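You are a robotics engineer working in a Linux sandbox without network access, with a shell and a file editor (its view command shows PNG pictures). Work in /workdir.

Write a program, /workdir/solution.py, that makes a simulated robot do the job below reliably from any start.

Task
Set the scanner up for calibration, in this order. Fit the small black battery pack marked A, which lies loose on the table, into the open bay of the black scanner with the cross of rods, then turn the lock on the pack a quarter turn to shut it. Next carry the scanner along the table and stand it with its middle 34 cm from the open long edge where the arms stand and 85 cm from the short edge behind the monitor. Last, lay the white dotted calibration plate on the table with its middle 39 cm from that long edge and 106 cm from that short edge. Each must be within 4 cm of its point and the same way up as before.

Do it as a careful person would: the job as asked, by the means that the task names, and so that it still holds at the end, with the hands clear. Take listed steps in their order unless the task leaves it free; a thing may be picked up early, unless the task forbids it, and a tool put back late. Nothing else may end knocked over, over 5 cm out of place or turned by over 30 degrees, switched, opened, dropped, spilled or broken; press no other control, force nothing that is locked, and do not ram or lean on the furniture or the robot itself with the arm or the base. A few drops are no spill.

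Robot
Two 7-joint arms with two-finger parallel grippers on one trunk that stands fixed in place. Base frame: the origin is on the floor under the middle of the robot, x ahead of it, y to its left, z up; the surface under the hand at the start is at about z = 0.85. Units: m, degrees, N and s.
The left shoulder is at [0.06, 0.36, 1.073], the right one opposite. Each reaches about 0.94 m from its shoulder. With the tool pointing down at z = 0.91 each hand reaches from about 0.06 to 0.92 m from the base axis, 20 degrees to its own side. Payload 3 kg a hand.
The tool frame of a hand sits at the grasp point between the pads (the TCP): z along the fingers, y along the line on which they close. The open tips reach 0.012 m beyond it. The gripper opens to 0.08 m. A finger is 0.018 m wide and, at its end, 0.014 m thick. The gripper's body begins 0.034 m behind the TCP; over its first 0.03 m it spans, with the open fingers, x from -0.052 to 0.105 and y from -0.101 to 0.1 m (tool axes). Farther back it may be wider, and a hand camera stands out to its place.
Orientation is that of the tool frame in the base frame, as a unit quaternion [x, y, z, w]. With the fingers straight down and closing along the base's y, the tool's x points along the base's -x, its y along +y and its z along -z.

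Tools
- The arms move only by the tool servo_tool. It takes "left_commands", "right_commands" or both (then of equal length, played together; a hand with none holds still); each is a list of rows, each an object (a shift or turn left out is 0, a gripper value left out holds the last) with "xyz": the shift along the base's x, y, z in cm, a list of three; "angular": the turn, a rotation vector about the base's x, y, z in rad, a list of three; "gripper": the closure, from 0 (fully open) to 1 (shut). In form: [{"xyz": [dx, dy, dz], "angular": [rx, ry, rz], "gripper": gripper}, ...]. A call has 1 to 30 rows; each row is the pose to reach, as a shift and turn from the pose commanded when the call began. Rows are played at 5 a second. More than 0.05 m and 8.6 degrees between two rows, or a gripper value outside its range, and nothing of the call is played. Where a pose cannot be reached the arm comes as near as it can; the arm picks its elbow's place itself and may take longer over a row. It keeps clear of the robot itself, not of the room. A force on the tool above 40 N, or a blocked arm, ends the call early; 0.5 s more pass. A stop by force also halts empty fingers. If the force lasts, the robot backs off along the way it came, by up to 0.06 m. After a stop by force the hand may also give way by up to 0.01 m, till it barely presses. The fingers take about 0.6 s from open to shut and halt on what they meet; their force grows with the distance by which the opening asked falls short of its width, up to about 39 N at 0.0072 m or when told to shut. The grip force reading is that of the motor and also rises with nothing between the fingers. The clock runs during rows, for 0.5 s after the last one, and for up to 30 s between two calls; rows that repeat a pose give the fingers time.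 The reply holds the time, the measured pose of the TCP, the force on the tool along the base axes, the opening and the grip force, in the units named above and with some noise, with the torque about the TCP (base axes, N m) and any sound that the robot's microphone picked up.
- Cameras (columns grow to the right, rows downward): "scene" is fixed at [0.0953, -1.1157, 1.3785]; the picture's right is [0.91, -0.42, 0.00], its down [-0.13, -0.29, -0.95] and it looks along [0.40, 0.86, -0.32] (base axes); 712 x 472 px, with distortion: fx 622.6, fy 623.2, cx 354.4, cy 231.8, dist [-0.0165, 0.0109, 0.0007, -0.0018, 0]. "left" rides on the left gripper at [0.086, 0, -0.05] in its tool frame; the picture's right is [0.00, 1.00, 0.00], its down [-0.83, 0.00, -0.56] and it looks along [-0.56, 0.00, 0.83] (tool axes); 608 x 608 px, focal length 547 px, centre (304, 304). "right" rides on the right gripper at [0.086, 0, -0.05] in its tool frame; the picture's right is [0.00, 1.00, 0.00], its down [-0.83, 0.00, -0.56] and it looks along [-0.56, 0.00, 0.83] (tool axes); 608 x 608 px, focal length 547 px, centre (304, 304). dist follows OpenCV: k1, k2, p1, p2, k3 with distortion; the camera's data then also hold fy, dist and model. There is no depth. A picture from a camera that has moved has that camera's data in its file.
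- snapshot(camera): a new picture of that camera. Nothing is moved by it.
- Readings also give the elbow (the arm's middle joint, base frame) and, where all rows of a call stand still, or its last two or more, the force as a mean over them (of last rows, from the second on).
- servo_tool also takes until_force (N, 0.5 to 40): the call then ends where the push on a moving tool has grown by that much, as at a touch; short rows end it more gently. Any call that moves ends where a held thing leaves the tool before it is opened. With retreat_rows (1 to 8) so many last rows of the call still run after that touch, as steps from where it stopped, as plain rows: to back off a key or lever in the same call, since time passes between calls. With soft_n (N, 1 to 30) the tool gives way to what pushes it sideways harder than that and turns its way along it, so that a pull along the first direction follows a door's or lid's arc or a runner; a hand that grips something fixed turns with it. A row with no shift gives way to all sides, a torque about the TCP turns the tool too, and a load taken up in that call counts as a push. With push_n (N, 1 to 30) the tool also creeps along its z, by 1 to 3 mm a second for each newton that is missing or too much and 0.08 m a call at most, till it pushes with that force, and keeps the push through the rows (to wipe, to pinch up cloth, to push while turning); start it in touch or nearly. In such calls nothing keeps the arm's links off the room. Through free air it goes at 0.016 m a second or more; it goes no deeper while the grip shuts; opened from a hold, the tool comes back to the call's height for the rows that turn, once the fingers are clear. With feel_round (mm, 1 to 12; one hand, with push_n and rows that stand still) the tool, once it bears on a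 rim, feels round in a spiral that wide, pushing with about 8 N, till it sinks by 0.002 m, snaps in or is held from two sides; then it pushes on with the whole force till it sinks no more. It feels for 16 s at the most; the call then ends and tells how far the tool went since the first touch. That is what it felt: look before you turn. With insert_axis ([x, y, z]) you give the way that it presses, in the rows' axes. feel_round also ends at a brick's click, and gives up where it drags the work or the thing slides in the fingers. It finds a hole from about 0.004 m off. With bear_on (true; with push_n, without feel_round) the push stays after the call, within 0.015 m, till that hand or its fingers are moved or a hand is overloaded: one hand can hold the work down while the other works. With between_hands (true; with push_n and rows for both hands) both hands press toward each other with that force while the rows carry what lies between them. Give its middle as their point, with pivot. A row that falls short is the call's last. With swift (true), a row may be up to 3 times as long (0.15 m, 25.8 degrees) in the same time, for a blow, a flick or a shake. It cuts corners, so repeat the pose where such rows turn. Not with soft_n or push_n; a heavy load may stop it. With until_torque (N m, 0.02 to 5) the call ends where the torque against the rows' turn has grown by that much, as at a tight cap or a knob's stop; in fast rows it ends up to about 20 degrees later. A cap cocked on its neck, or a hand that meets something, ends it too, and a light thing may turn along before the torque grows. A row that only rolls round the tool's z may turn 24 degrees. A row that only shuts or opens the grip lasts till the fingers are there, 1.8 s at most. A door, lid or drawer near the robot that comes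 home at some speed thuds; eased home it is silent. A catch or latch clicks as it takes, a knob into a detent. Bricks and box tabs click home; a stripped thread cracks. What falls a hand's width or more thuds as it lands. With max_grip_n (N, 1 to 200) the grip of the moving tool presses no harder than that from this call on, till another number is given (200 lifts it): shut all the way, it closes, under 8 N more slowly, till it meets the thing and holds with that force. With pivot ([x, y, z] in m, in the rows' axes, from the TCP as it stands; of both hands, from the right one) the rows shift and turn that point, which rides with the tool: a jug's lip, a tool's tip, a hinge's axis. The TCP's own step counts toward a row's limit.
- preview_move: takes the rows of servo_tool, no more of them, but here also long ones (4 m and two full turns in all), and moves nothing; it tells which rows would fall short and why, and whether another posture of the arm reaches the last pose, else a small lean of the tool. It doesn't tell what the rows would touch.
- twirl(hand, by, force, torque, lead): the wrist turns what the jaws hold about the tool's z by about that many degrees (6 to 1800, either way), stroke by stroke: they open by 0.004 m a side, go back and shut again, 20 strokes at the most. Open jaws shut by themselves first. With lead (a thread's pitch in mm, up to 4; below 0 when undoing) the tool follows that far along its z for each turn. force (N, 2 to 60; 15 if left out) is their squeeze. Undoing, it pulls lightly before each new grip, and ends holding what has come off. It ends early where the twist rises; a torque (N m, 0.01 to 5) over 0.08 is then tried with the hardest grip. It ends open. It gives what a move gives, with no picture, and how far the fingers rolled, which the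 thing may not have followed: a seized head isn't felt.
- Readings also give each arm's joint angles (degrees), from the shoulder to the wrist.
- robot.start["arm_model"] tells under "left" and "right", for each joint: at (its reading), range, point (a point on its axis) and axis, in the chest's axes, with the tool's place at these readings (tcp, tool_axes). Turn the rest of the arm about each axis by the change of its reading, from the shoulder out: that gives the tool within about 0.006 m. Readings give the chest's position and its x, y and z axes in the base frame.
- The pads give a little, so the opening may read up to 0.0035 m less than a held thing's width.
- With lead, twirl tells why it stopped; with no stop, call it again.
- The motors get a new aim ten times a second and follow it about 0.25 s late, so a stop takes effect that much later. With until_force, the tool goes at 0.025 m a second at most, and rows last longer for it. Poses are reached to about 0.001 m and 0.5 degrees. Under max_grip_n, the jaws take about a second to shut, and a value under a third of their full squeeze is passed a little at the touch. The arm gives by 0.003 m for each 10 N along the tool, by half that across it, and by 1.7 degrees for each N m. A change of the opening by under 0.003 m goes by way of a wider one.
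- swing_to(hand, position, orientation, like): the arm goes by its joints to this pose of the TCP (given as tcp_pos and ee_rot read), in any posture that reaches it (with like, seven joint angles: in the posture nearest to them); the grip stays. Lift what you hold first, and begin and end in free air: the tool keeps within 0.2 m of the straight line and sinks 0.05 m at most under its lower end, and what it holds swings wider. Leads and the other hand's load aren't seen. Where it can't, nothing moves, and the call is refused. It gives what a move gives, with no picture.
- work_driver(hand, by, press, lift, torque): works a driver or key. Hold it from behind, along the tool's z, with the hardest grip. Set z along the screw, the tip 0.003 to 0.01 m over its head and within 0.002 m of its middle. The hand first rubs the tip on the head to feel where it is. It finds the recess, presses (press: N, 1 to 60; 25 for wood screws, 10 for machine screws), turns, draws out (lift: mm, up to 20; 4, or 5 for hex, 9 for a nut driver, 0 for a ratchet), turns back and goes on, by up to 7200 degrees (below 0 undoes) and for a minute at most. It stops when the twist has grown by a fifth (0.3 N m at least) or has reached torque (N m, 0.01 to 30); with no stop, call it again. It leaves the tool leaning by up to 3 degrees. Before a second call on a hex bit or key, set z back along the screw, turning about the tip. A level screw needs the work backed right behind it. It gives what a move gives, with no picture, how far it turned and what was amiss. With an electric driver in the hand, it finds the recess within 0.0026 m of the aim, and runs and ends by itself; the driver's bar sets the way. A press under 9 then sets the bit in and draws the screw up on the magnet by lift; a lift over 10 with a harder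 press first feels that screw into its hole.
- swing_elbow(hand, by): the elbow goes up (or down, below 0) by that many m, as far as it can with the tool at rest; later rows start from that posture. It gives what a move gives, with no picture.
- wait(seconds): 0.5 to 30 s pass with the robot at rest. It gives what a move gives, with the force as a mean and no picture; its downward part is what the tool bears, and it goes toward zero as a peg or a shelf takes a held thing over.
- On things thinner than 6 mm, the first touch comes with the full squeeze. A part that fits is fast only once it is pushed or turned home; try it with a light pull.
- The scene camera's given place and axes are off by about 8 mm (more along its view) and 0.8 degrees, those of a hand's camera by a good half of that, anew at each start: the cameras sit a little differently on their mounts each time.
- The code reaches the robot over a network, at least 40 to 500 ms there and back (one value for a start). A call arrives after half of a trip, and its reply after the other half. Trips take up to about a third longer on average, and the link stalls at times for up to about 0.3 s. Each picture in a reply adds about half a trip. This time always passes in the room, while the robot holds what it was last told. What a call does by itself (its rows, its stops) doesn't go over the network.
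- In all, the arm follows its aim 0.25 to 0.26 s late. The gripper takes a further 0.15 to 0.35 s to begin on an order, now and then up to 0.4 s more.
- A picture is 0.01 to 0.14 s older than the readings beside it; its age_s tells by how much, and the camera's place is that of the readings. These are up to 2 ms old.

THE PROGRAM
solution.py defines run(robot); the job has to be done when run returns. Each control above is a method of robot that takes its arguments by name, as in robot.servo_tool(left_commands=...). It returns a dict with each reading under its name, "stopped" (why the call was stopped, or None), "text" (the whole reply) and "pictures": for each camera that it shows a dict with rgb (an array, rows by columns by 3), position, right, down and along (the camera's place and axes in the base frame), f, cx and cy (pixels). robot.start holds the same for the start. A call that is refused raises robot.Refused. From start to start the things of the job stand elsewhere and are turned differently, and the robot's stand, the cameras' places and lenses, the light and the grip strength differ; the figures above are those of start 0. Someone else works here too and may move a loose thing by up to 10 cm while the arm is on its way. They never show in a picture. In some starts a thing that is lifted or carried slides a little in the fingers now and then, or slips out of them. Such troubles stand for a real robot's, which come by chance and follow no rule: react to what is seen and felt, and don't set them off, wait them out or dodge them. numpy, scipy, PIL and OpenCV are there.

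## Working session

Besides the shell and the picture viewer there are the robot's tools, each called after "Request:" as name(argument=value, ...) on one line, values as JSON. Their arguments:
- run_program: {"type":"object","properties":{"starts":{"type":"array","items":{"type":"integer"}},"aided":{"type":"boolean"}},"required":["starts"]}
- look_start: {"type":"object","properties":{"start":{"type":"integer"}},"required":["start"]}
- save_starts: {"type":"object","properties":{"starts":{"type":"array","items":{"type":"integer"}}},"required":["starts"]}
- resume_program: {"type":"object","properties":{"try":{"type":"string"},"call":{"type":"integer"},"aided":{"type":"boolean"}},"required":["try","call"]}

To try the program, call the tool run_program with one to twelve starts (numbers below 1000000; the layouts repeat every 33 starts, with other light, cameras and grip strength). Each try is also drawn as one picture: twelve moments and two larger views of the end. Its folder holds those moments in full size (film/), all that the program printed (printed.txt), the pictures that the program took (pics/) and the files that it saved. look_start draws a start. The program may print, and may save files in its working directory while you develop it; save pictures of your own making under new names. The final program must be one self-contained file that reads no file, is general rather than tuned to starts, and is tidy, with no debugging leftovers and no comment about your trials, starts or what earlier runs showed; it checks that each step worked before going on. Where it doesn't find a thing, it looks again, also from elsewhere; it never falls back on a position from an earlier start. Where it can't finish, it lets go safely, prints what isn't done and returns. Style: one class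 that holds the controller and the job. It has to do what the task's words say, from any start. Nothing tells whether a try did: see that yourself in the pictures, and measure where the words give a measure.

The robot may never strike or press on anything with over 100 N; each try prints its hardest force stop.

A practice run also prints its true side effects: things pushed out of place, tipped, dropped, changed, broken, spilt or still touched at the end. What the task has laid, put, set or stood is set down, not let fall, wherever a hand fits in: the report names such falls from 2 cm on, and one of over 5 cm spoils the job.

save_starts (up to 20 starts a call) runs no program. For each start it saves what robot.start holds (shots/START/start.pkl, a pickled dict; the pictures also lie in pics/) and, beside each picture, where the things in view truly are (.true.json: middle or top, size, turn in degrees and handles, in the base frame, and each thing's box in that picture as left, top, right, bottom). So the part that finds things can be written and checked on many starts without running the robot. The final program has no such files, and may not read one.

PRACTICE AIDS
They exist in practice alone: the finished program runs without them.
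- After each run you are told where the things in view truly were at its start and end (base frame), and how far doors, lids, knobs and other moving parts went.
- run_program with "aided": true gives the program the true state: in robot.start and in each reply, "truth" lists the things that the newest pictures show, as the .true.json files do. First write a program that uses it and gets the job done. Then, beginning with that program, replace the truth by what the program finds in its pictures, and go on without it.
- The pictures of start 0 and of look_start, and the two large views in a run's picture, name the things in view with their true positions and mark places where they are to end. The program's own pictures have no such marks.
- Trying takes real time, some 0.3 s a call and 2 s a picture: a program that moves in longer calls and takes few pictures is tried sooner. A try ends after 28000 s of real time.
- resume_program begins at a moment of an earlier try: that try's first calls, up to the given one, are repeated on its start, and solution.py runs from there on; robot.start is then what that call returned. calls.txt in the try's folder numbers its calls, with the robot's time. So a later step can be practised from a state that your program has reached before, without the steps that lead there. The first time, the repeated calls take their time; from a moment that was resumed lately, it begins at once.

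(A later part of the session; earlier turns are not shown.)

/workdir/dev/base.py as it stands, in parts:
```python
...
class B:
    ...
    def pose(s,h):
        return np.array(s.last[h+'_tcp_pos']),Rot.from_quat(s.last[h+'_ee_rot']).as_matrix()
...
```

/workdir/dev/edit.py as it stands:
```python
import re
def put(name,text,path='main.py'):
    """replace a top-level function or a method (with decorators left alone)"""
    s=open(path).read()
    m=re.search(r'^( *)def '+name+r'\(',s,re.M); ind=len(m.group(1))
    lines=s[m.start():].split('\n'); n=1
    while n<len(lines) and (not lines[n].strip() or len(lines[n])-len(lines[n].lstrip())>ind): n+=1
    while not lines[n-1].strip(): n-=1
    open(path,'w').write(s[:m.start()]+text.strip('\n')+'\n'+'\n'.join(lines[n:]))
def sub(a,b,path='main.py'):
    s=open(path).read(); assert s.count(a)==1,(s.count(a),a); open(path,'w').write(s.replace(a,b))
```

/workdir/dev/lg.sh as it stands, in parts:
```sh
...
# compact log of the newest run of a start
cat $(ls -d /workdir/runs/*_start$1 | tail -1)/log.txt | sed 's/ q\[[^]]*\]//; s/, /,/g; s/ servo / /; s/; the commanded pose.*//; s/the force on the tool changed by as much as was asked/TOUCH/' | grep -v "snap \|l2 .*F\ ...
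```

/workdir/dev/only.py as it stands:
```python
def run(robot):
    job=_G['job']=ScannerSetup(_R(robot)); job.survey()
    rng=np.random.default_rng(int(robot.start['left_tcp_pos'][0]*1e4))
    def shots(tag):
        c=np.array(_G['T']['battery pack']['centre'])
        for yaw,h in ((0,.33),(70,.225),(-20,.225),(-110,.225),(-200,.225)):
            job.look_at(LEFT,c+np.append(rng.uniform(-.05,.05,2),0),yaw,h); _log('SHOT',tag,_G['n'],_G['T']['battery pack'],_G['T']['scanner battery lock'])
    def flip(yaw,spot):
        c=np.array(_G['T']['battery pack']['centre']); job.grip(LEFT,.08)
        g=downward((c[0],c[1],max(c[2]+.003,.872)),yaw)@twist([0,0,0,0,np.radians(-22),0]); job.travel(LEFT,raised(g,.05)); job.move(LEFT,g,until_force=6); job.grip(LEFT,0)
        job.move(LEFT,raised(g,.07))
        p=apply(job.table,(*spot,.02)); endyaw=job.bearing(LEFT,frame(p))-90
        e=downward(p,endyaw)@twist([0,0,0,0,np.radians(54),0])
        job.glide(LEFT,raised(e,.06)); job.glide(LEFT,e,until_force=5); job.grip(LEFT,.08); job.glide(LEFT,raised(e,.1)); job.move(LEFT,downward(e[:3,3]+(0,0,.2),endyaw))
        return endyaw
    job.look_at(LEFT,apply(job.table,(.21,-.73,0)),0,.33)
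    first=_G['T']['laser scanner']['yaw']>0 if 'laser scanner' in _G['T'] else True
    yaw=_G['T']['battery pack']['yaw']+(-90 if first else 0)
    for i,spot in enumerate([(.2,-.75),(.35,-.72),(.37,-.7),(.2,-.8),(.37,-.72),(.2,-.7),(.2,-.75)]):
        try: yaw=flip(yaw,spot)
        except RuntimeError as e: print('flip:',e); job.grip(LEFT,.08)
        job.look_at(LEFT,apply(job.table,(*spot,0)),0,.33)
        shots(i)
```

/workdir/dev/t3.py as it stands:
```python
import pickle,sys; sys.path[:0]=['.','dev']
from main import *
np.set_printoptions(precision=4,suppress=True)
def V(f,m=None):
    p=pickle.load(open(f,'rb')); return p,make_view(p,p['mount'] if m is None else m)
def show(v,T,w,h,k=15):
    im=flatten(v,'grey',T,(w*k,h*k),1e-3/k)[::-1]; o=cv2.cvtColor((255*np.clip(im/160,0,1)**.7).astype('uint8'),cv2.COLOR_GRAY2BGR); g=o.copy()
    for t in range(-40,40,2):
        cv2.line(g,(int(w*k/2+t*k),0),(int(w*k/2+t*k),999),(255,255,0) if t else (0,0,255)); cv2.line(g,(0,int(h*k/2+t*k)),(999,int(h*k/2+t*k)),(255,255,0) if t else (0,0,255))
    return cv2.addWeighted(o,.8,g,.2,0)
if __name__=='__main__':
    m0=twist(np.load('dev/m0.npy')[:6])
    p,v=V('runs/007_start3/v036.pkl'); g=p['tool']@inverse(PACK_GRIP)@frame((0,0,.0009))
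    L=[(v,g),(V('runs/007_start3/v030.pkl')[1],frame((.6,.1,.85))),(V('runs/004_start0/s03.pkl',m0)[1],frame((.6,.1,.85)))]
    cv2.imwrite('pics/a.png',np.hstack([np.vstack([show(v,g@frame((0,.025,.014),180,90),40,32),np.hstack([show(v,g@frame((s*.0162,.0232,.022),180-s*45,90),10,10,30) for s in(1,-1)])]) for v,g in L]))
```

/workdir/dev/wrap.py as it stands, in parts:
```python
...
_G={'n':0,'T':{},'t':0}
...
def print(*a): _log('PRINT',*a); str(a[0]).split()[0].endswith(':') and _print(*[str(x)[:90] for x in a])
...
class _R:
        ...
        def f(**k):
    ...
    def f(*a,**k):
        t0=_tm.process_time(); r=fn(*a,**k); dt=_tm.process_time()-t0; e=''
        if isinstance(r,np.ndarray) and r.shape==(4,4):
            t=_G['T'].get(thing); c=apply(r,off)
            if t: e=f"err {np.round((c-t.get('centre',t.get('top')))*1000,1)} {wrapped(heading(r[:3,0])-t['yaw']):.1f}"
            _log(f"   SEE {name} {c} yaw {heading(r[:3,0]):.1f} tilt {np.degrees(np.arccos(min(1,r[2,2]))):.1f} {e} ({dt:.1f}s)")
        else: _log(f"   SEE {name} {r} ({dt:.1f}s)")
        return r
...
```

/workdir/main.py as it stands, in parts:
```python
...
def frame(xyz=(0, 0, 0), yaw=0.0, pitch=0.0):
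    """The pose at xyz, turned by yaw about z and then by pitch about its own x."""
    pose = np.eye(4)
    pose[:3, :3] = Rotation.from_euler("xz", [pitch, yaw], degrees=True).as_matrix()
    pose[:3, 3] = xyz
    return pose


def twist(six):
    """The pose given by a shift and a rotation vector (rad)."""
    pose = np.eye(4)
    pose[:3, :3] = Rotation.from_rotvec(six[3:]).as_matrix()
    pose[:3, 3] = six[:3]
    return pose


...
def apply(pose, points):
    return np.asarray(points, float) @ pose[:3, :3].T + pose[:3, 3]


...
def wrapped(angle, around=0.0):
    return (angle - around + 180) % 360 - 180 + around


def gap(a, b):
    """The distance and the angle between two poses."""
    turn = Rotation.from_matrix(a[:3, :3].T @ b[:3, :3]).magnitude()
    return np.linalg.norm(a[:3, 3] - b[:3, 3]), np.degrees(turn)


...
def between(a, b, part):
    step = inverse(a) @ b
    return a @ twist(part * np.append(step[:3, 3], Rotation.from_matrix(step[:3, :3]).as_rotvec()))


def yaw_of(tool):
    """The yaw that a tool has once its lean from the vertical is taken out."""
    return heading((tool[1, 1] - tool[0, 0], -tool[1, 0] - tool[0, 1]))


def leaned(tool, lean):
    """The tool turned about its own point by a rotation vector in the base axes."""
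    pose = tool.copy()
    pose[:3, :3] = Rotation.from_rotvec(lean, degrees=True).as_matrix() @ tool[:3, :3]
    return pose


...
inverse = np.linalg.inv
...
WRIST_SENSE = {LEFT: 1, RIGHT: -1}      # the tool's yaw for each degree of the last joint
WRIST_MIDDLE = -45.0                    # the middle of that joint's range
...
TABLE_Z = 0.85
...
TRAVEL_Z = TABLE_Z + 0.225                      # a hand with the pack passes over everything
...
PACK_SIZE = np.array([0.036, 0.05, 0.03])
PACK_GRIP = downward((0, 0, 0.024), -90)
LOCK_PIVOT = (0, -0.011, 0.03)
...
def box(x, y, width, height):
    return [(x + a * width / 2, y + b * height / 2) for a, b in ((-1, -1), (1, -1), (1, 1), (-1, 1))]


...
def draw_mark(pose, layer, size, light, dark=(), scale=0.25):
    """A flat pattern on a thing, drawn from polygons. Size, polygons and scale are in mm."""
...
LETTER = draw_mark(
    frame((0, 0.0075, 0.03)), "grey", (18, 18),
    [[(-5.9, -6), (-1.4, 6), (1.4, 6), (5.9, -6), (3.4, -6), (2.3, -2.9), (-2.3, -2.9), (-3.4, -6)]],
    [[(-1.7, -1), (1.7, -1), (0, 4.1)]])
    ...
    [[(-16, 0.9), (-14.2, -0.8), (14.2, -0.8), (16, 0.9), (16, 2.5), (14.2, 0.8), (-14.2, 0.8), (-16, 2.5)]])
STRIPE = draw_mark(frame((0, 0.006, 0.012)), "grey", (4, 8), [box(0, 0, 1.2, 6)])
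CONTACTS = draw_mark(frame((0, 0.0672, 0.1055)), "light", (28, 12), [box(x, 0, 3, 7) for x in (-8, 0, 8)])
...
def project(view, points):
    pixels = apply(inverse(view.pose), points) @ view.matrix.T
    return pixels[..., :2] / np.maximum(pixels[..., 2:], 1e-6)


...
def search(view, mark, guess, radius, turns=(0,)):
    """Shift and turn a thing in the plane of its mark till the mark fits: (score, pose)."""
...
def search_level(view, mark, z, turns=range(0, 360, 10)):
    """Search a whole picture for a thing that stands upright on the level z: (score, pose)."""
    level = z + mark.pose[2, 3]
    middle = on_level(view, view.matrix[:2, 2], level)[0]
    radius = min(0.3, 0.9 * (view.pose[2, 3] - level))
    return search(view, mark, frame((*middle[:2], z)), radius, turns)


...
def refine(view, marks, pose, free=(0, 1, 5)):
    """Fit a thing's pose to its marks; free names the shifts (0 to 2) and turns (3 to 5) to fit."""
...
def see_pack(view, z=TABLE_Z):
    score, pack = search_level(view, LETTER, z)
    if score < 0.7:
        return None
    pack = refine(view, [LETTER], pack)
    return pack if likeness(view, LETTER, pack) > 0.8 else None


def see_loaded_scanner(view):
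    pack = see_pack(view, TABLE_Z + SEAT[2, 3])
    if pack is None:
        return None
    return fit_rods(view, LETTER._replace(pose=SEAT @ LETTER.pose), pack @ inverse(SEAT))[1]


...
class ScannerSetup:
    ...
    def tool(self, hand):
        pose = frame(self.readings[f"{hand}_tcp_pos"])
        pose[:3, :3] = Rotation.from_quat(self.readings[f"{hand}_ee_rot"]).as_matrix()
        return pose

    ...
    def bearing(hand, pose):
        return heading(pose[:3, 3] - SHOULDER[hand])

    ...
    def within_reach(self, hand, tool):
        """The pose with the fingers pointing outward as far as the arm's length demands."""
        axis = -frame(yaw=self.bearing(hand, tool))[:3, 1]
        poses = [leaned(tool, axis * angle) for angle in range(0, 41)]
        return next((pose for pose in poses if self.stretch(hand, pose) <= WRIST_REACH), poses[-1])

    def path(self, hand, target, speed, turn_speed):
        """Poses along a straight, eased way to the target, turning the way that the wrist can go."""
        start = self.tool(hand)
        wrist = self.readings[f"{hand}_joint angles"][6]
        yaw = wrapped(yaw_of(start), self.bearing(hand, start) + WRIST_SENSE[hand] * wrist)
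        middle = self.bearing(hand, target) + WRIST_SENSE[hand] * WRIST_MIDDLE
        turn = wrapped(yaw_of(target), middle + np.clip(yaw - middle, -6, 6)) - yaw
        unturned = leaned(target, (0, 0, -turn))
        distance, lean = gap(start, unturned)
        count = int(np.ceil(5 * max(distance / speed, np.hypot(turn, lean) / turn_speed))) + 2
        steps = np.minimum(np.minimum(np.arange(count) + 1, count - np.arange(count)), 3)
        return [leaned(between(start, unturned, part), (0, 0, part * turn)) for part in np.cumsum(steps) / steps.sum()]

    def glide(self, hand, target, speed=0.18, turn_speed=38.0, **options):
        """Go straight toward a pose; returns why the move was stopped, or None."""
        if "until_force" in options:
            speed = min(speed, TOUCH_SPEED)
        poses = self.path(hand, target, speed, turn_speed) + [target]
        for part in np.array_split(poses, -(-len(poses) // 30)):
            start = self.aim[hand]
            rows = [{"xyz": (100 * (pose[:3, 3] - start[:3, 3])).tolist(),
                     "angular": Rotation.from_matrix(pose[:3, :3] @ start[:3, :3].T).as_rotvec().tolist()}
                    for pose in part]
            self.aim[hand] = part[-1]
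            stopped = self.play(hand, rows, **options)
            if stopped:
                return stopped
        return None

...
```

```bash
cd /workdir && grep -v "snap\|SHOT" runs/014_start22/log.txt | sed 's/, /,/g; s/ servo / /; s/; the commanded pose.*//; s/the force on the tool changed by as much as was asked/TOUCH/' | grep -v " l2 " | sed -n 14,90p | cut -c1-190;  grep "TRUE battery" runs/014_start21/log.txt
```

```text
   SEE fit_mount [ 0.      0.0009 -0.0085] yaw -0.0 tilt 0.5  (2.1s)
   SEE see_table [ 0.7742 -0.1693  0.85  ] yaw 0.0 tilt 0.0 err [-0.8  0.7  0. ] 0.0 (0.4s)
#20 t=34.1 l23 [0.4273,0.0012,1.1796] y-0.1 l0.4 F[-0.5,1.0,0.1] Tz0.0 w0.0798 q[43,-9,1,112,0,77,44]  
#23 t=36.3 l3 [0.4273,0.0011,1.1796] y-0.2 l0.4 F[0.15,-0.15,0.51] Tz-0.02 w0.0798 q[43,-9,1,112,0,77,44] {'max_grip_n': 200} 
#24 t=38.7 l9 [0.6005,0.0003,1.0754] y-0.2 l21.7 F[0.4,-0.8,0.9] Tz0.02 w0.0798 q[38,9,-2,112,-18,43,47]  
#25 t=40.8 l8 [0.5997,0.0007,0.922] y-0.1 l22.0 F[0.5,-0.5,0.5] Tz-0.03 w0.0798 q[39,22,-5,118,-26,24,57]  
#26 t=44.2 l14 [0.6,0.0,0.8724] y-0.1 l22.0 F[-0.3,0.3,1.5] Tz-0.02 w0.0798 q[40,28,-7,117,-29,19,60] {'until_force': 6} 
#27 t=46.3 l3 [0.6,0.0001,0.8725] y-0.1 l22.1 F[-0.21,0.0,-0.03] Tz0.02 w0.0498 q[40,28,-7,117,-29,19,60] {'max_grip_n': 200} 
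#28 t=47.8 l5 [0.5991,0.0004,0.9417] y-0.1 l22.0 F[0.4,0.5,-1.6] Tz-0.01 w0.0498 q[38,20,-4,118,-25,26,56]  
      TRUE battery pack [0.599,0.0,0.934] 0.0 0
#29 t=53.0 l23 [0.5895,-0.0196,0.9296] y-125.4 l53.9 F[-0.6,-0.7,-0.7] Tz-0.01 w0.0498 q[41,36,10,94,-59,79,-48]  
      TRUE battery pack [0.594,-0.014,0.928] -124.0 76
#30 t=56.6 l15 [0.589,-0.0201,0.8731] y-125.8 l54.0 F[-0.6,0.1,-0.2] Tz0.0 w0.0498 q[41,42,9,93,-61,76,-44] {'until_force': 5} ["stopped in row 15 (left hand): TOUCH
      TRUE battery pack [0.593,-0.014,0.871] -125.0 76
#31 t=58.2 l3 [0.589,-0.0201,0.8731] y-125.8 l54.0 F[0.06,0.01,-0.03] Tz-0.01 w0.0798 q[41,42,9,93,-61,76,-44] {'max_grip_n': 200} 
      TRUE battery pack [0.593,-0.015,0.868] 51.0 90
#32 t=59.9 l6 [0.5894,-0.0198,0.9696] y-125.7 l53.9 F[0.1,0.4,0.4] Tz0.02 w0.0798 q[41,33,10,93,-58,82,-52]  
#33 t=62.7 l11 [0.5888,-0.0195,1.0701] y-125.7 l0.3 F[0.5,-0.5,-0.8] Tz0.01 w0.0798 q[17,19,22,94,-8,68,-85]  
#34 t=67.3 l20 [0.4165,-0.0194,1.18] y0.0 l0.2 F[-0.7,1.1,-0.2] Tz0.0 w0.0798 q[23,-8,22,111,3,76,44]  
#37 t=69.7 l4 [0.4429,-0.0102,1.1797] y0.0 l0.2 F[0.5,-0.5,0.9] Tz0.01 w0.0798 q[22,-6,21,109,2,77,42]  
#40 t=74.0 l13 [0.599,-0.1409,1.0749] y70.0 l0.1 F[-0.2,0.9,-0.1] Tz0.0 w0.0798 q[33,38,15,64,-9,79,117]  
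#43 t=78.7 l15 [0.5024,-0.0296,1.0748] y-19.8 l0.2 F[0.3,0.5,0.2] Tz0.03 w0.0798 q[16,8,27,109,-4,64,24]  
#46 t=83.3 l15 [0.6227,0.0735,1.075] y-110.0 l0.0 F[-0.2,-0.3,-0.8] Tz0.0 w0.0798 q[2,16,27,99,-8,67,-78]  
#49 t=88.0 l15 [0.6718,-0.0123,1.0753] y160.0 l0.2 F[0.1,-0.2,0.2] Tz0.05 w0.0798 q[4,38,40,72,-24,78,-157]  
#52 t=90.2 l3 [0.6719,-0.0122,1.0753] y160.0 l0.2 F[-0.18,0.2,-0.01] Tz0.01 w0.0798 q[4,38,40,72,-24,78,-157] {'max_grip_n': 200} 
#53 t=93.6 l14 [0.5935,-0.0143,1.0747] y-125.7 l21.8 F[-0.8,-0.2,-0.4] Tz-0.02 w0.0798 q[-2,23,37,93,8,69,-96]  
#54 t=95.8 l8 [0.593,-0.0146,0.9213] y-125.7 l21.8 F[0.8,-0.5,0.5] Tz0.01 w0.0798 q[0,34,34,102,4,51,-98]  
#55 t=98.9 l13 [0.5934,-0.0145,0.8721] y-125.7 l21.8 F[0.0,0.1,-0.3] Tz-0.04 w0.0798 q[2,38,33,102,3,46,-99] {'until_force': 6} 
#56 t=100.5 l3 [0.5933,-0.0145,0.8721] y-125.7 l21.8 F[-0.02,-0.08,-0.07] Tz-0.03 w0.0498 q[2,38,33,102,3,46,-99] {'max_grip_n': 200} 
      TRUE battery pack [0.593,-0.015,0.868] 165.0 90
#57 t=102.1 l5 [0.5934,-0.0155,0.9421] y-125.6 l22.0 F[-0.5,-0.4,-1.3] Tz-0.01 w0.0498 q[0,32,35,102,5,53,-98]  
      TRUE battery pack [0.593,-0.016,0.938] -99.0 90
#58 t=105.4 l14 [0.7393,0.011,0.9299] y-117.4 l53.8 F[0.5,-0.5,-0.7] Tz-0.01 w0.0498 q[39,59,-1,55,-52,84,-64]  
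      TRUE battery pack [0.741,0.015,0.928] 62.0 166
#59 t=108.6 l15 [0.739,0.0113,0.8788] y-117.4 l53.8 F[0.8,0.6,0.0] Tz0.0 w0.0498 q[39,64,-1,53,-52,82,-62] {'until_force': 5} ["stopped in row 13 (left hand): TOUCH
      TRUE battery pack [0.741,0.015,0.877] 62.0 165
#60 t=110.2 l3 [0.739,0.0113,0.8789] y-117.4 l53.8 F[0.26,-0.24,-0.05] Tz0.03 w0.0798 q[39,64,-1,53,-52,82,-62] {'max_grip_n': 200} 
      TRUE battery pack [0.758,0.046,0.868] 59.0 90
#61 t=111.9 l6 [0.7395,0.0102,0.9699] y-117.1 l54.3 F[-0.9,0.2,0.0] Tz0.01 w0.0798 q[40,58,-1,53,-52,88,-67]  
#62 t=114.8 l11 [0.7389,0.0105,1.0696] y-117.2 l0.3 F[-0.4,-0.7,-0.4] Tz-0.04 w0.0798 q[18,48,20,48,-14,86,-85]  
#63 t=119.2 l19 [0.5669,0.0102,1.18] y0.3 l0.3 F[-0.6,0.7,-0.6] Tz-0.01 w0.0798 q[26,10,10,90,-2,80,36]  
#66 t=122.0 l6 [0.6456,0.0339,1.1796] y0.3 l0.3 F[-0.3,-0.4,0.4] Tz-0.01 w0.0798 q[23,22,8,73,-3,85,31]  
#69 t=126.2 l13 [0.6862,0.0081,1.0746] y69.9 l0.2 F[0.2,-0.2,0.5] Tz-0.02 w0.0798 q[30,32,-1,72,1,76,99]  
#72 t=130.9 l15 [0.6784,0.0746,1.0754] y-20.1 l0.1 F[-0.3,-0.3,0.7] Tz-0.02 w0.0798 q[17,24,10,85,-4,71,7]  
#75 t=135.5 l15 [0.7406,0.0918,1.0751] y-110.1 l0.2 F[0.1,0.3,-0.5] Tz-0.03 w0.0798 q[8,38,21,66,-13,79,-83]  
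#78 t=140.3 l16 [0.8317,-0.0168,1.0743] y160.0 l26.0 F[-0.5,1.1,-0.1] Tz0.0 w0.0798 q[11,54,32,49,-30,57,-164]  
#81 t=142.6 l3 [0.8316,-0.017,1.0745] y160.0 l26.0 F[0.06,-0.01,-0.19] Tz0.01 w0.0798 q[11,54,32,49,-30,57,-164] {'max_grip_n': 200} 
#82 t=144.3 l16 [0.8136,-0.002,1.0742] y178.1 l15.8 F[-0.4,-0.5,-0.2] Tz0.04 w0.0798 q[20,63,25,26,-27,78,-151]  ['left hand out of reach,approached as far as the arm can: row 5 (row 5: the 
#83 t=145.2 l13 [0.8094,0.0005,1.0735] y-179.9 l14.4 F[-0.5,0.4,0.2] Tz0.01 w0.0798 q[20,62,24,26,-26,80,-149]  ['left hand out of reach,approached as far as the arm can: row 2 (row 2: the a
#84 t=146.2 l13 [0.8058,0.0026,1.0732] y-177.9 l13.4 F[-0.6,0.3,-0.7] Tz0.0 w0.0798 q[20,62,24,27,-26,81,-147]  ['left hand out of reach,approached as far as the arm can: row 2 (row 2: the a
PRINT flip: the left hand does not reach its pose
#85 t=147.4 l3 [0.8058,0.0026,1.0732] y-178.0 l13.4 F[-0.17,0.04,0.07] Tz0.04 w0.0798 q[20,62,24,27,-26,81,-147] {'max_grip_n': 200} 
#86 t=153.4 l27 [0.5869,0.0312,1.1806] y0.3 l0.2 F[0.1,-0.4,-0.4] Tz-0.01 w0.0798 q[29,11,4,88,-1,81,33]  
#89 t=155.8 l4 [0.5903,0.04,1.1804] y0.3 l0.2 F[-0.1,0.1,0.5] Tz-0.01 w0.0798 q[28,10,3,89,-1,80,32]  
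#92 t=160.0 l13 [0.6837,-0.0135,1.0747] y70.0 l0.3 F[0.4,0.2,0.4] Tz-0.01 w0.0798 q[34,34,-4,68,2,77,100]  
#95 t=164.7 l15 [0.6649,0.036,1.075] y-20.0 l0.3 F[0.6,0.8,0.4] Tz-0.02 w0.0798 q[22,25,8,84,-4,72,10]  
#98 t=169.3 l15 [0.8107,0.0808,1.0741] y-109.9 l9.8 F[-0.2,-0.7,-1.4] Tz-0.01 w0.0798 q[11,48,18,50,-14,74,-85]  
#101 t=172.2 l16 [0.8234,0.0665,1.0739] y-137.9 l11.2 F[0.2,0.0,0.8] Tz0.0 w0.0798 q[18,61,16,27,-19,83,-113]  ['left hand out of reach,approached as far as the arm can: row 6 (row 6: the ar
#102 t=175.1 l12 [0.8582,0.0326,1.0754] y160.2 l28.2 F[-0.4,0.6,0.2] Tz-0.02 w0.0798 q[17,50,10,52,-10,50,-174]  
#105 t=177.4 l3 [0.8581,0.0325,1.0754] y160.2 l28.2 F[-0.13,-0.24,-0.12] Tz-0.01 w0.0798 q[17,50,10,52,-10,50,-174] {'max_grip_n': 200} 
#106 t=178.9 l16 [0.8338,0.036,1.0746] y179.4 l16.7 F[0.0,0.3,0.1] Tz0.01 w0.0798 q[23,61,4,27,-9,76,-156]  ['left hand out of reach,approached as far as the arm can: row 5 (row 5: the arm i
#107 t=179.9 l13 [0.8291,0.0373,1.0744] y-178.6 l15.5 F[-0.3,-0.1,-0.2] Tz0.0 w0.0798 q[23,62,3,26,-8,78,-154]  ['left hand out of reach,approached as far as the arm can: row 2 (row 2: the a
#108 t=181.1 l13 [0.8251,0.0386,1.0741] y-176.8 l14.4 F[-0.1,-0.6,0.0] Tz0.02 w0.0798 q[23,62,3,24,-8,80,-152]  ['left hand out of reach,approached as far as the arm can: row 2 (row 2: the a
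PRINT flip: the left hand does not reach its pose
#109 t=182.3 l3 [0.8252,0.0386,1.0741] y-176.8 l14.4 F[0.07,-0.04,-0.18] Tz-0.02 w0.0798 q[23,62,3,24,-8,80,-152] {'max_grip_n': 200} 
#110 t=188.2 l27 [0.4164,-0.0696,1.1795] y0.1 l0.3 F[-1.4,0.2,0.1] Tz0.01 w0.0798 q[52,-1,-2,104,0,77,51]  
#113 t=191.5 l8 [0.577,-0.0005,1.1787] y0.1 l0.2 F[0.9,-0.3,-0.3] Tz-0.01 w0.0798 q[47,13,-14,86,3,81,33]  
#116 t=195.7 l13 [0.6998,-0.0179,1.0744] y69.8 l0.2 F[-1.1,0.4,-0.1] Tz0.03 w0.0798 q[43,40,-20,61,13,81,95]  
#119 t=200.3 l15 [0.7194,0.0592,1.0758] y-20.0 l0.0 F[0.3,-0.3,-0.3] Tz-0.02 w0.0798 q[30,34,-8,69,4,77,2]  
#122 t=204.9 l15 [0.8232,0.1244,1.0748] y-109.8 l9.9 F[-0.9,-0.4,0.0] Tz0.02 w0.0798 q[14,46,6,52,-4,73,-91]  
#125 t=209.8 l16 [0.8651,-0.0235,1.0754] y160.2 l37.7 F[-0.2,-0.5,-0.5] Tz0.02 w0.0798 q[16,55,18,49,-20,40,-167]  
#128 t=212.0 l3 [0.865,-0.0235,1.0751] y160.2 l37.7 F[0.11,-0.32,0.06] Tz0.04 w0.0798 q[17,55,18,49,-20,40,-167] {'max_grip_n': 200} 
#129 t=213.8 l17 [0.8323,-0.0031,1.0744] y-176.6 l21.2 F[0.3,0.3,-0.2] Tz0.0 w0.0798 q[24,63,11,25,-18,72,-147]  ['left hand out of reach,approached as far as the arm can: row 6 (row 6: the 
#130 t=214.7 l13 [0.8274,-0.001,1.0737] y-174.8 l19.8 F[0.2,-0.2,0.8] Tz0.01 w0.0798 q[24,63,10,25,-17,74,-146]  ['left hand out of reach,approached as far as the arm can: row 2 (row 2: the 
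#131 t=215.7 l13 [0.8233,0.0021,1.0738] y-172.6 l18.4 F[0.0,0.6,1.1] Tz0.01 w0.0798 q[24,62,10,27,-16,75,-143]  ['left hand out of reach,approached as far as the arm can: row 2 (row 2: the a
PRINT flip: the left hand does not reach its pose
#132 t=216.9 l3 [0.8233,0.0021,1.0739] y-172.6 l18.4 F[0.01,0.01,0.14] Tz0.0 w0.0798 q[24,62,10,27,-16,75,-143] {'max_grip_n': 200} 
      TRUE battery pack [0.6, 0.05, 0.865] 0.0 0
      TRUE battery pack [0.599, 0.05, 0.865] 0.0 0
      TRUE battery pack [0.601, 0.051, 0.934] 0.0 0
      TRUE battery pack [0.597, 0.038, 0.928] -32.0 76
      TRUE battery pack [0.597, 0.038, 0.878] -32.0 76
      TRUE battery pack [0.594, 0.034, 0.875] -32.0 90
      TRUE battery pack [0.594, 0.035, 0.944] -32.0 90
      TRUE battery pack [0.744, 0.066, 0.929] -24.0 166
      TRUE battery pack [0.743, 0.067, 0.882] -24.0 166
      TRUE battery pack [0.737, 0.04, 0.874] -26.0 152
```

```bash
cd /workdir && cat > dev/crop.py <<'EOF'
import sys,re,glob; sys.path[:0]=['.','dev']
from t3 import *
def shots(run):
    return [(int(l.split()[1]),f"{run}/v{int(l.split()[2]):03d}.pkl") for l in open(run+'/log.txt') if l.startswith('SHOT')]
def crop(f,S=250):
    p,v=V(f); c=np.array(p['truth']['battery pack']['centre']); u=project(v,c); d=np.linalg.norm(c-v.pose[:3,3]); r=int(547*.055/d)
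    im=cv2.getRectSubPix(np.ascontiguousarray(p['rgb'][...,::-1]),(2*r,2*r),tuple(map(float,u))); im=cv2.resize(im,(S,S),interpolation=cv2.INTER_CUBIC)
    im=(255*(im/255.)**.6).astype('uint8'); cv2.putText(im,f[-7:-4]+' '+str(p['truth']['battery pack'].get('tilt')),(2,14),0,.5,(0,255,0)); return im
if __name__=='__main__':
    L=[f for r in sys.argv[2:] for t,f in shots(r) if t<int(sys.argv[1])]
    ims=[crop(f) for f in L]; ims+=[ims[0]*0]*(-len(ims)%5)
    cv2.imwrite('pics/a.png',np.vstack([np.hstack(ims[i:i+5]) for i in range(0,len(ims),5)]))
EOF
python dev/crop.py 2 runs/014_start21 runs/014_start22
```

```text
(no output)
```

View /workdir/pics/a.png

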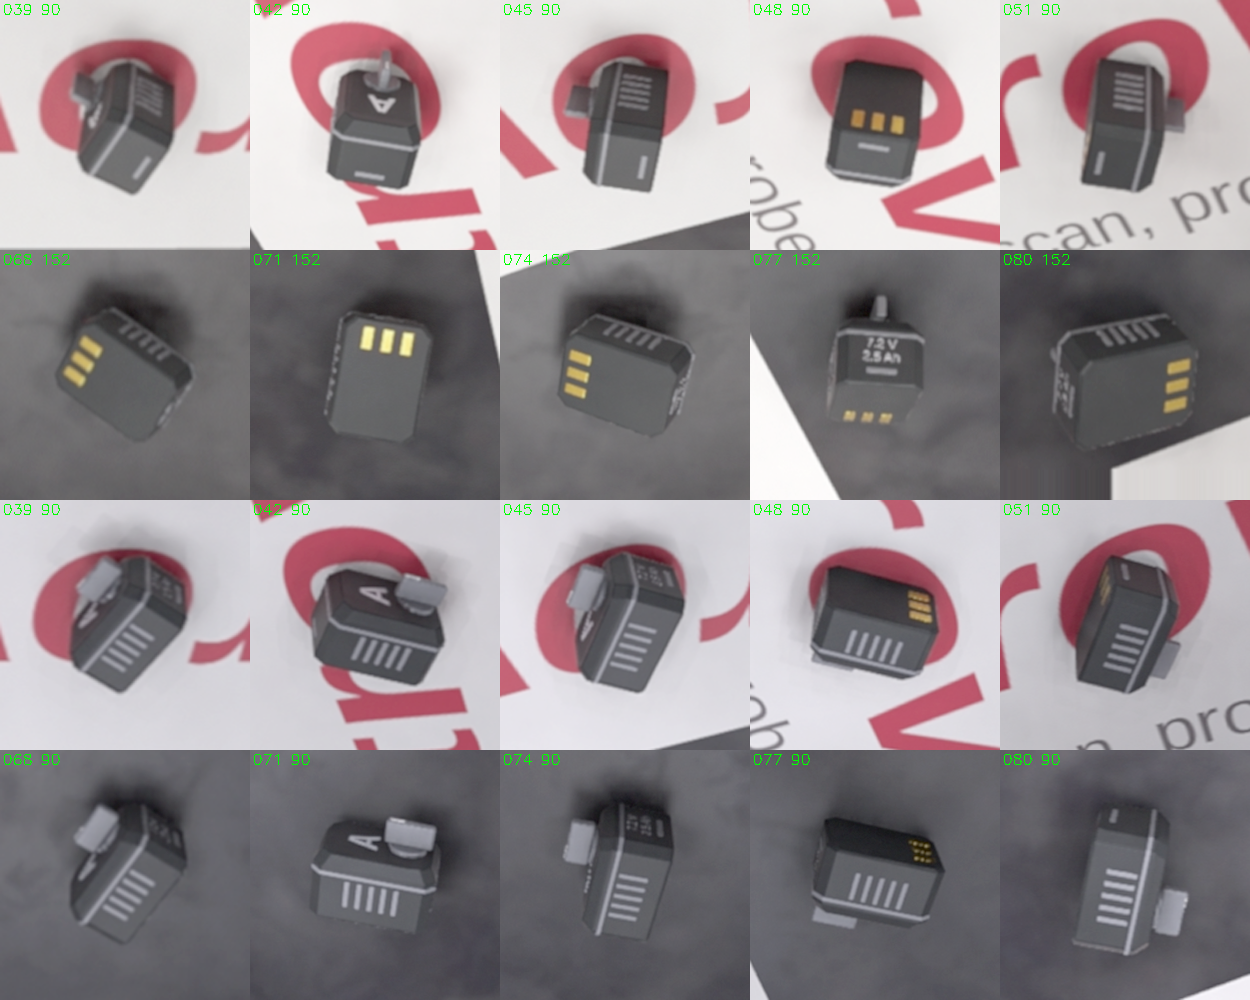

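```bash
cd /workdir && cat > dev/t8.py <<'EOF'
import sys; sys.path[:0]=['.','dev']
from crop import *
C=frame((0,0,-.015))
def truepack(p):
    t=p['truth']['battery pack']; c=np.array(t['centre']); l=np.array(p['truth']['scanner battery lock']['centre'])-c; tilt=t['tilt']
    rots=[twist([0,0,0,0,s*np.pi/2,0]) for s in(1,-1)] if abs(c[2]-.868)<.0015 and tilt==90 else [frame(pitch=s*tilt) for s in(1,-1)]
    yaws=np.arange(0,360,.5) if abs(c[2]-.868)<.0015 else [t['yaw']]
    return min((frame(c,y)@r@C for y in yaws for r in rots),key=lambda T:np.linalg.norm(apply(T,(0,-.011,.035))-c-l))
if __name__=='__main__':
    out=[]
    def face(f,T,P,w,h): out.append(cv2.copyMakeBorder(im:=show(V(f)[1],T@P,w,h,10),0,560-im.shape[0],0,560-im.shape[1],0))
    p,v=V('runs/014_start22/v071.pkl'); T=truepack(p); T=frame(T[:3,3],0)@frame(yaw=0)@frame(-T[:3,3])@T; print(T)
    s=np.sign(T[2,0]); face('runs/014_start22/v071.pkl',T,frame((s*.018,0,.014),s*90,90),56,32); face('runs/014_start22/v080.pkl',T,frame((s*.018,0,.014),s*90,90),56,32); face('runs/014_start22/v077.pkl',T,frame((s*.018,0,.014),s*90,90),56,32)
    p,v=V('runs/014_start21/v071.pkl'); T=truepack(p); print(T)
    face('runs/014_start21/v071.pkl',T,frame(pitch=180),40,56); face('runs/014_start21/v080.pkl',T,frame(pitch=180),40,56); face('runs/014_start21/v077.pkl',T,frame((0,-.025,.014),0,90),40,32)
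    cv2.imwrite('pics/a.png',np.vstack([np.hstack(out[:3])[:330],np.hstack(out[3:])]))
EOF
python dev/t8.py
```

```text
[[-0.      0.8339 -0.5519  0.7663]
 [-0.     -0.5519 -0.8339  0.0585]
 [-1.      0.      0.      0.868 ]
 [ 0.      0.      0.      1.    ]]
[[ 0.8988 -0.3871  0.2058  0.7339]
 [-0.4384 -0.7936  0.422   0.0337]
 [ 0.     -0.4695 -0.8829  0.8872]
 [ 0.      0.      0.      1.    ]]
```

View /workdir/pics/a.png

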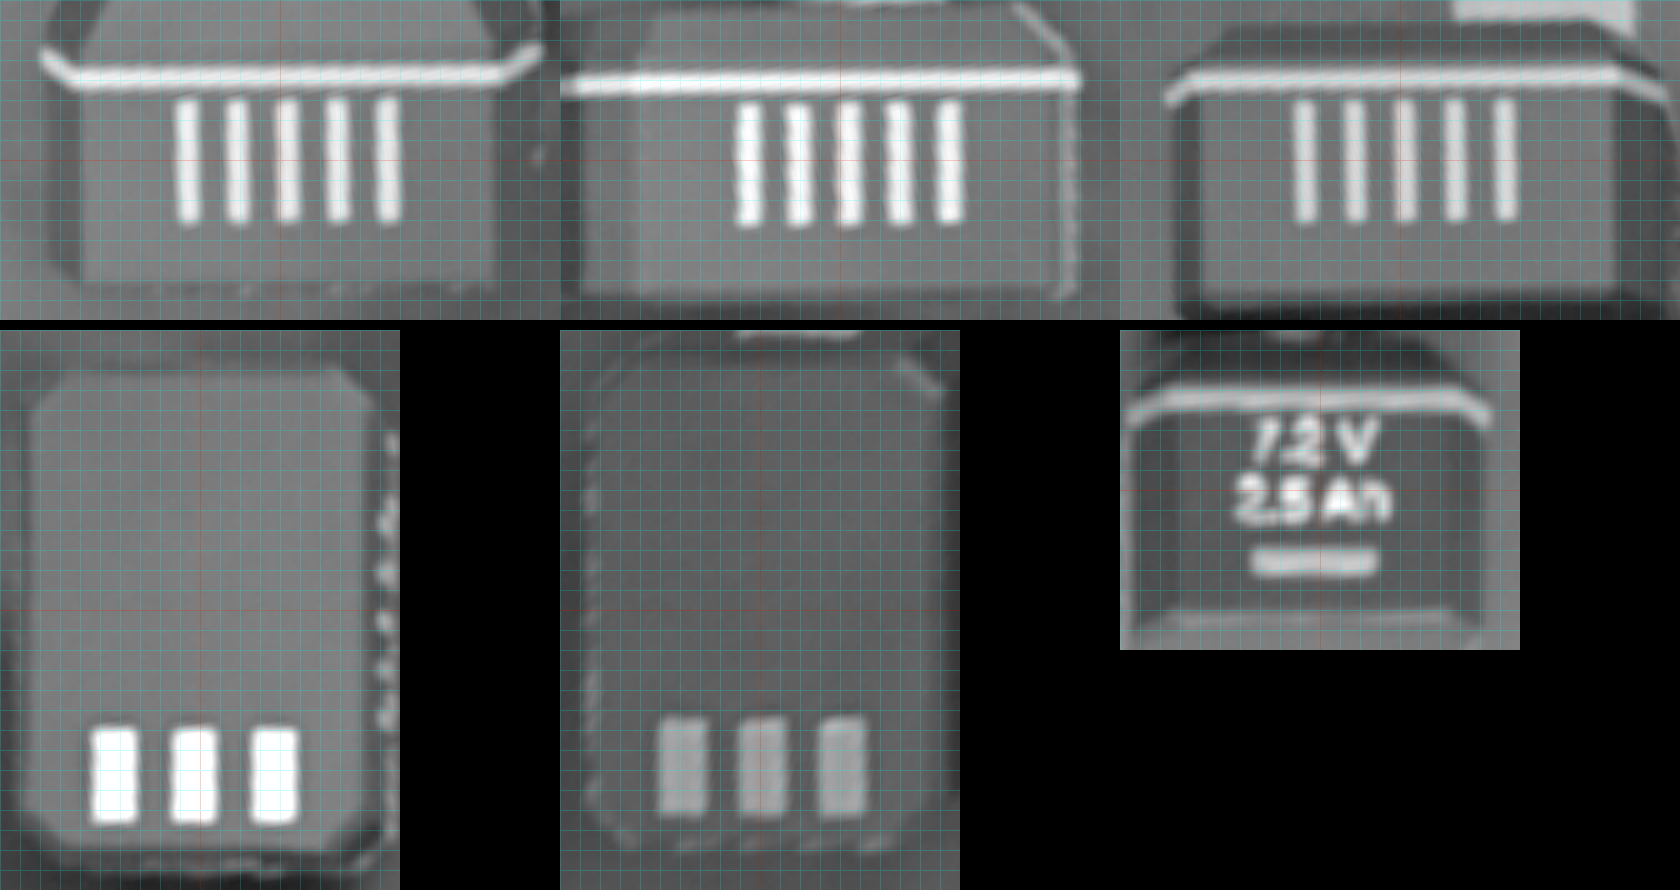

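```bash
cd /workdir && cp main.py dev/main_v1.py && python - <<'EOF'
import sys; sys.path.insert(0,'dev')
from edit import *
sub('''STRIPE = draw_mark(''','''FACES = [LETTER,
         draw_mark(frame((0, 0.011, 0), 0, 180), "light", (28, 24), [box(x, -5.5, 4.5, 9.5) for x in (-8, 0, 8)]),
         draw_mark(frame((0, 0.025, 0.013), 180, 90), "grey", (27, 23), [box(0, 8.4, 28, 1.8), box(0, -8, 12, 2.2)]),
         draw_mark(frame((0, -0.025, 0.013), 0, 90), "grey", (27, 23),
                   [box(0, 8.4, 28, 1.8), box(0, -8, 12, 2.2), box(0, 4, 12, 4), box(0, -1.7, 15, 4)]),
         *(draw_mark(frame((0.018 * side, 0, 0.013), 90 * side, 90), "grey", (38, 23),
                     [box(0, 8.4, 40, 1.8)] + [box(x, 0, 2, 12) for x in range(-10, 11, 5)]) for side in (1, -1))]
STRIPE = draw_mark(''')
sub('''PACK_GRIP = ''','''PACK_MIDDLE = frame((0, 0, 0.015))
PACK_FALLEN = [pose @ inverse(PACK_MIDDLE) for pose in (     # on a side, on an end, and on its wing
    frame((0, 0, 0.018), 0, 90) @ frame(yaw=90), frame((0, 0, 0.018), 0, 90) @ frame(yaw=-90),
    frame((0, 0, 0.025), 0, 90), frame((0, 0, 0.025), 0, -90),
    frame((0, 0, 0.024), 0, -152), frame((0, 0, 0.026), 0, 128))]
PACK_GRIP = ''')
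sub('''def see_loaded_scanner(view):''','''def facing(view, marks, pose):
    """The marks that face the camera."""
    cameras = [apply(inverse(pose @ mark.pose), view.pose[:3, 3]) for mark in marks]
    return [mark for mark, camera in zip(marks, cameras) if camera[2] > 0.4 * np.linalg.norm(camera)]


def see_fallen_pack(view):
    """The pack where it lies other than upright, from the marks on all its faces in view; or None."""
    found = [(0.0, None)]
    for rest in PACK_FALLEN:
        faces = sorted((face._replace(pose=rest @ face.pose) for face in FACES), key=lambda face: -face.pose[2, 2])
        spot = frame(faces[0].pose[:3, 3])
        _, place = search_level(view, faces[0]._replace(pose=spot), TABLE_Z)
        place = max((place @ spot @ frame(yaw=turn) @ inverse(spot) for turn in range(0, 360, 6)),
                    key=lambda pose: sum(search(view, face, pose, 0.003)[0] - 0.5 for face in facing(view, faces, pose)))
        faces = facing(view, faces, place)
        place = refine(view, faces, place)
        scores = np.array([search(view, face, place, 0.002)[0] for face in faces])
        if scores.max() > 0.8 and scores.mean() > 0.7:
            found.append((np.sum(scores - 0.5), place @ rest))
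    return max(found, key=lambda item: item[0])[1]


def see_loaded_scanner(view):''')
put('path','''    def path(self, hand, target, speed, turn_speed):
        """Poses along a straight, eased way to the target, turning the way that the wrist can go."""
        start = self.tool(hand)
        wrist = self.readings[f"{hand}_joint angles"][6]
        yaw = wrapped(yaw_of(start), self.bearing(hand, start) + WRIST_SENSE[hand] * wrist)
        middle = self.bearing(hand, target) + WRIST_SENSE[hand] * WRIST_MIDDLE
        turn = wrapped(yaw_of(target), middle + np.clip(yaw - middle, -6, 6)) - yaw
        unturned = leaned(target, (0, 0, -turn))
        distance, lean = gap(start, unturned)
        count = int(np.ceil(5 * max(distance / speed, np.hypot(turn, lean) / turn_speed))) + 2
        steps = np.minimum(np.minimum(np.arange(count) + 1, count - np.arange(count)), 3)
        poses = [leaned(between(start, unturned, part), (0, 0, part * turn)) for part in np.cumsum(steps) / steps.sum()]
        return [self.within_reach(hand, pose) if pose[2, 3] > TRAVEL_Z - 0.01 else pose for pose in poses]
''')
sub("poses = self.path(hand, target, speed, turn_speed) + [target]","poses = self.path(hand, target, speed, turn_speed)\n        poses.append(poses[-1])")
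sub("for yaw,h in ((0,.33),(70,.225),(-20,.225),(-110,.225),(-200,.225)):","for yaw,h in ((0,.33),(60,.225),(-20,.33),(-110,.225),(-30,.1)):",'dev/only.py')
sub("rng.uniform(-.05,.05,2)","rng.uniform(-.3*h,.3*h,2)*(h>.2)",'dev/only.py')
sub("    first=","    if _G['T'].get('laser scanner',{}).get('yaw',0)>100: _G['T']['battery pack']['yaw']+=180\n    first=",'dev/only.py')
sub("[(.2,-.75),(.35,-.72),(.37,-.7),(.2,-.8),(.37,-.72),(.2,-.7),(.2,-.75)]","[(.34,-.72),(.2,-.75),(.2,-.72),(.34,-.7),(.2,-.8)]",'dev/only.py')
EOF
cat > dev/t9.py <<'EOF'
import sys,time; sys.path[:0]=['.','dev']
from t8 import *
from multiprocessing import Pool
cv2.setNumThreads(1)
def one(f):
    p,v=V(f); T=truepack(p); t0=time.time(); u=see_pack(v); r=see_fallen_pack(v)
    s=lambda r:'-' if r is None else '%.1fmm %.0fdeg '%(gap(r@PACK_MIDDLE,T@PACK_MIDDLE)[0]*1000,gap(r,T)[1])+str([round(search(v,m,r,.002)[0],2) for m in facing(v,FACES,r)])
    return f"{f[5:]} tilt {p['truth']['battery pack']['tilt']} up{np.round(T[2,:3],1)} d={np.linalg.norm(v.pose[:3,3]-T[:3,3]):.2f} | up {s(u)} | fallen {s(r)} | true {[round(search(v,m,T,.003,(-4,0,4))[0],2) for m in facing(v,FACES,T)]} {time.time()-t0:.0f}s"
if __name__=='__main__':
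    L=[f for r in sys.argv[2:] for t,f in shots(r) if t<int(sys.argv[1])]
    for o in Pool().imap(one,L): print(o)
EOF
nproc; python dev/t9.py 2 runs/014_start21 runs/014_start22; cat main.py dev/wrap.py dev/only.py > solution.py
```

```text
2
014_start21/v039.pkl tilt 90 up[0. 1. 0.] d=0.42 | up - | fallen 0.5mm 0deg [0.97, 0.69] | true [0.95, 0.69] 15s
014_start21/v042.pkl tilt 90 up[0. 1. 0.] d=0.30 | up - | fallen 0.2mm 0deg [0.96, 0.98] | true [0.95, 0.96] 9s
014_start21/v045.pkl tilt 90 up[0. 1. 0.] d=0.32 | up - | fallen 0.5mm 0deg [0.96, 0.87] | true [0.96, 0.85] 9s
014_start21/v048.pkl tilt 90 up[0. 1. 0.] d=0.31 | up - | fallen 0.4mm 0deg [0.97, 0.93] | true [0.97, 0.93] 9s
014_start21/v051.pkl tilt 90 up[0. 1. 0.] d=0.33 | up - | fallen 0.8mm 0deg [0.95, 0.88] | true [0.93, 0.87] 9s
014_start21/v068.pkl tilt 152 up[ 0.  -0.5 -0.9] d=0.40 | up - | fallen 1.5mm 1deg [0.98, 0.8] | true [0.98, 0.8] 16s
014_start21/v071.pkl tilt 152 up[ 0.  -0.5 -0.9] d=0.30 | up - | fallen 0.5mm 0deg [0.99] | true [0.99] 9s
014_start21/v074.pkl tilt 152 up[ 0.  -0.5 -0.9] d=0.27 | up - | fallen 1.6mm 1deg [0.99, 0.88] | true [0.99, 0.85] 9s
014_start21/v077.pkl tilt 152 up[ 0.  -0.5 -0.9] d=0.32 | up - | fallen 2.2mm 0deg [0.88] | true [0.86] 9s
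014_start21/v080.pkl tilt 152 up[ 0.  -0.5 -0.9] d=0.32 | up - | fallen 1.0mm 0deg [0.98, 0.87] | true [0.98, 0.88] 11s
014_start22/v039.pkl tilt 90 up[1. 0. 0.] d=0.45 | up - | fallen 1.1mm 57deg [0.96] | true [0.22, 0.02] 15s
014_start22/v042.pkl tilt 90 up[1. 0. 0.] d=0.34 | up - | fallen 1.1mm 180deg [0.93, 0.97] | true [0.03, -0.01] 11s
014_start22/v045.pkl tilt 90 up[1. 0. 0.] d=0.33 | up - | fallen 1.2mm 180deg [0.74, 0.98] | true [0.19, -0.0] 10s
014_start22/v048.pkl tilt 90 up[1. 0. 0.] d=0.32 | up - | fallen 1.0mm 180deg [0.9, 0.95] | true [0.03, 0.2] 11s
014_start22/v051.pkl tilt 90 up[1. 0. 0.] d=0.30 | up - | fallen 1.5mm 180deg [0.89, 0.96] | true [0.44, 0.23] 12s
014_start22/v068.pkl tilt 90 up[-1.  0.  0.] d=0.43 | up - | fallen 1.2mm 180deg [0.98] | true [0.96] 18s
014_start22/v071.pkl tilt 90 up[-1.  0.  0.] d=0.32 | up - | fallen 1.0mm 1deg [0.91, 0.98] | true [0.91, 0.97] 12s
014_start22/v074.pkl tilt 90 up[-1.  0.  0.] d=0.32 | up - | fallen 1.1mm 1deg [0.83, 0.99] | true [0.82, 0.97] 12s
014_start22/v077.pkl tilt 90 up[-1.  0.  0.] d=0.29 | up - | fallen 0.9mm 180deg [0.98] | true [0.96] 12s
014_start22/v080.pkl tilt 90 up[-1.  0.  0.] d=0.33 | up - | fallen 1.0mm 180deg [0.99] | true [0.98] 12s
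```

Request:
run_program(starts=[23,24,27], aided=true)

```text
start 23: the program ran to its end; ended at 351 s after 173 calls; force stops 0; side effects: scanner/cap tipped; picture: runs/015_start23/film.png
truly, at the start (base frame, m): laser scanner middle [0.751, 0.313, 0.939], turned 38.0 degrees; scanner battery lock middle [0.6, -0.011, 0.885], turned to 90.0 degrees (shut 0.0, open 90.0); scanning table middle top [0.775, -0.17, 0.85], turned 0.0 degrees; calibration plate middle [0.875, -0.449, 0.858], turned -167.0 degrees; scanning table near end top [0.78, -0.33, 0.85], turned 0.0 degrees; upright monitor middle [0.64, 0.611, 1.185], turned 0.0 degrees; battery pack middle [0.6, 0.0, 0.865], turned 0.0 degrees
truly, at the end (base frame, m): laser scanner middle [0.751, 0.313, 0.939], turned 38.0 degrees; scanner battery lock middle [0.575, -0.072, 0.868], turned to 87.7 degrees (shut 0.0, open 90.0); scanning table middle top [0.775, -0.17, 0.85], turned 0.0 degrees; calibration plate middle [0.875, -0.449, 0.858], turned -167.0 degrees; scanning table near end top [0.78, -0.33, 0.85], turned 0.0 degrees; battery pack middle [0.598, -0.074, 0.868], turned 170.0 degrees; pressed steel rail middle [0.97, -0.076, 0.937], turned -2.0 degrees
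truly, parts that move: scanner battery lock turns from 0 (shut) to 90 (open) degrees: 90 at the start, 87.7 to 90 on the way, 87.7 at the end
flip: stopped in row 5 (left hand): the held thing left the tool; the commanded pose is now the

start 24: the program ran to its end; ended at 373 s after 177 calls; force stops 0; side effects: scanner/cap tipped; picture: runs/015_start24/film.png
truly, at the start (base frame, m): laser scanner middle [0.768, 0.419, 0.939], turned 109.0 degrees; scanner battery lock middle [0.6, 0.089, 0.885], turned to 90.0 degrees (shut 0.0, open 90.0); scanning table middle top [0.775, -0.07, 0.85], turned 0.0 degrees; calibration plate middle [0.55, -0.342, 0.858], turned 178.0 degrees; scanning table near end top [0.78, -0.23, 0.85], turned 0.0 degrees; upright monitor middle [0.64, 0.711, 1.185], turned 0.0 degrees; battery pack middle [0.6, 0.1, 0.865], turned 0.0 degrees
truly, at the end (base frame, m): laser scanner middle [0.768, 0.419, 0.939], turned 109.0 degrees; scanner battery lock middle [0.54, 0.056, 0.868], turned to 89.0 degrees (shut 0.0, open 90.0); scanning table middle top [0.775, -0.07, 0.85], turned 0.0 degrees; calibration plate middle [0.55, -0.342, 0.858], turned 178.0 degrees; scanning table near end top [0.78, -0.23, 0.85], turned 0.0 degrees; battery pack middle [0.559, 0.068, 0.868], turned 32.0 degrees; pressed steel rail middle [0.97, 0.022, 0.937], turned -2.0 degrees; scan button middle [0.722, -0.55, 0.904], slid to -0.0 (shut 0.0, open 0.003)
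truly, parts that move: scanner battery lock turns from 0 (shut) to 90 (open) degrees: 90 at the start, 89 to 90 on the way, 89 at the end; scan button slides from 0 (shut) to 3 (open) mm: -0 at the start, -0 to -0 on the way, -0 at the end

start 27: the program ran to its end; ended at 320 s after 176 calls; force stops 0; side effects: scanner/cap tipped; picture: runs/015_start27/film.png
truly, at the start (base frame, m): laser scanner middle [0.751, 0.419, 0.939], turned -137.0 degrees; scanner battery lock middle [0.6, 0.089, 0.885], turned to 90.0 degrees (shut 0.0, open 90.0); scanning table middle top [0.775, -0.07, 0.85], turned 0.0 degrees; calibration plate middle [0.892, -0.335, 0.858], turned 114.0 degrees; scanning table near end top [0.78, -0.23, 0.85], turned 0.0 degrees; battery pack middle [0.6, 0.1, 0.865], turned 0.0 degrees
truly, at the end (base frame, m): laser scanner middle [0.751, 0.419, 0.939], turned -137.0 degrees; scanner battery lock middle [0.594, 0.051, 0.868], turned to 89.6 degrees (shut 0.0, open 90.0); scanning table middle top [0.775, -0.07, 0.85], turned 0.0 degrees; calibration plate middle [0.892, -0.335, 0.858], turned 114.0 degrees; scanning table near end top [0.78, -0.23, 0.85], turned 0.0 degrees; battery pack middle [0.614, 0.061, 0.868], turned 73.0 degrees; pressed steel rail middle [0.97, 0.012, 0.937], turned -2.0 degrees; scan button middle [0.722, -0.55, 0.904], slid to -0.0 (shut 0.0, open 0.003)
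truly, parts that move: scanner battery lock turns from 0 (shut) to 90 (open) degrees: 90 at the start, 89.6 to 90 on the way, 89.6 at the end; scan button slides from 0 (shut) to 3 (open) mm: -0 at the start, -0 to -0 on the way, -0 at the end
```

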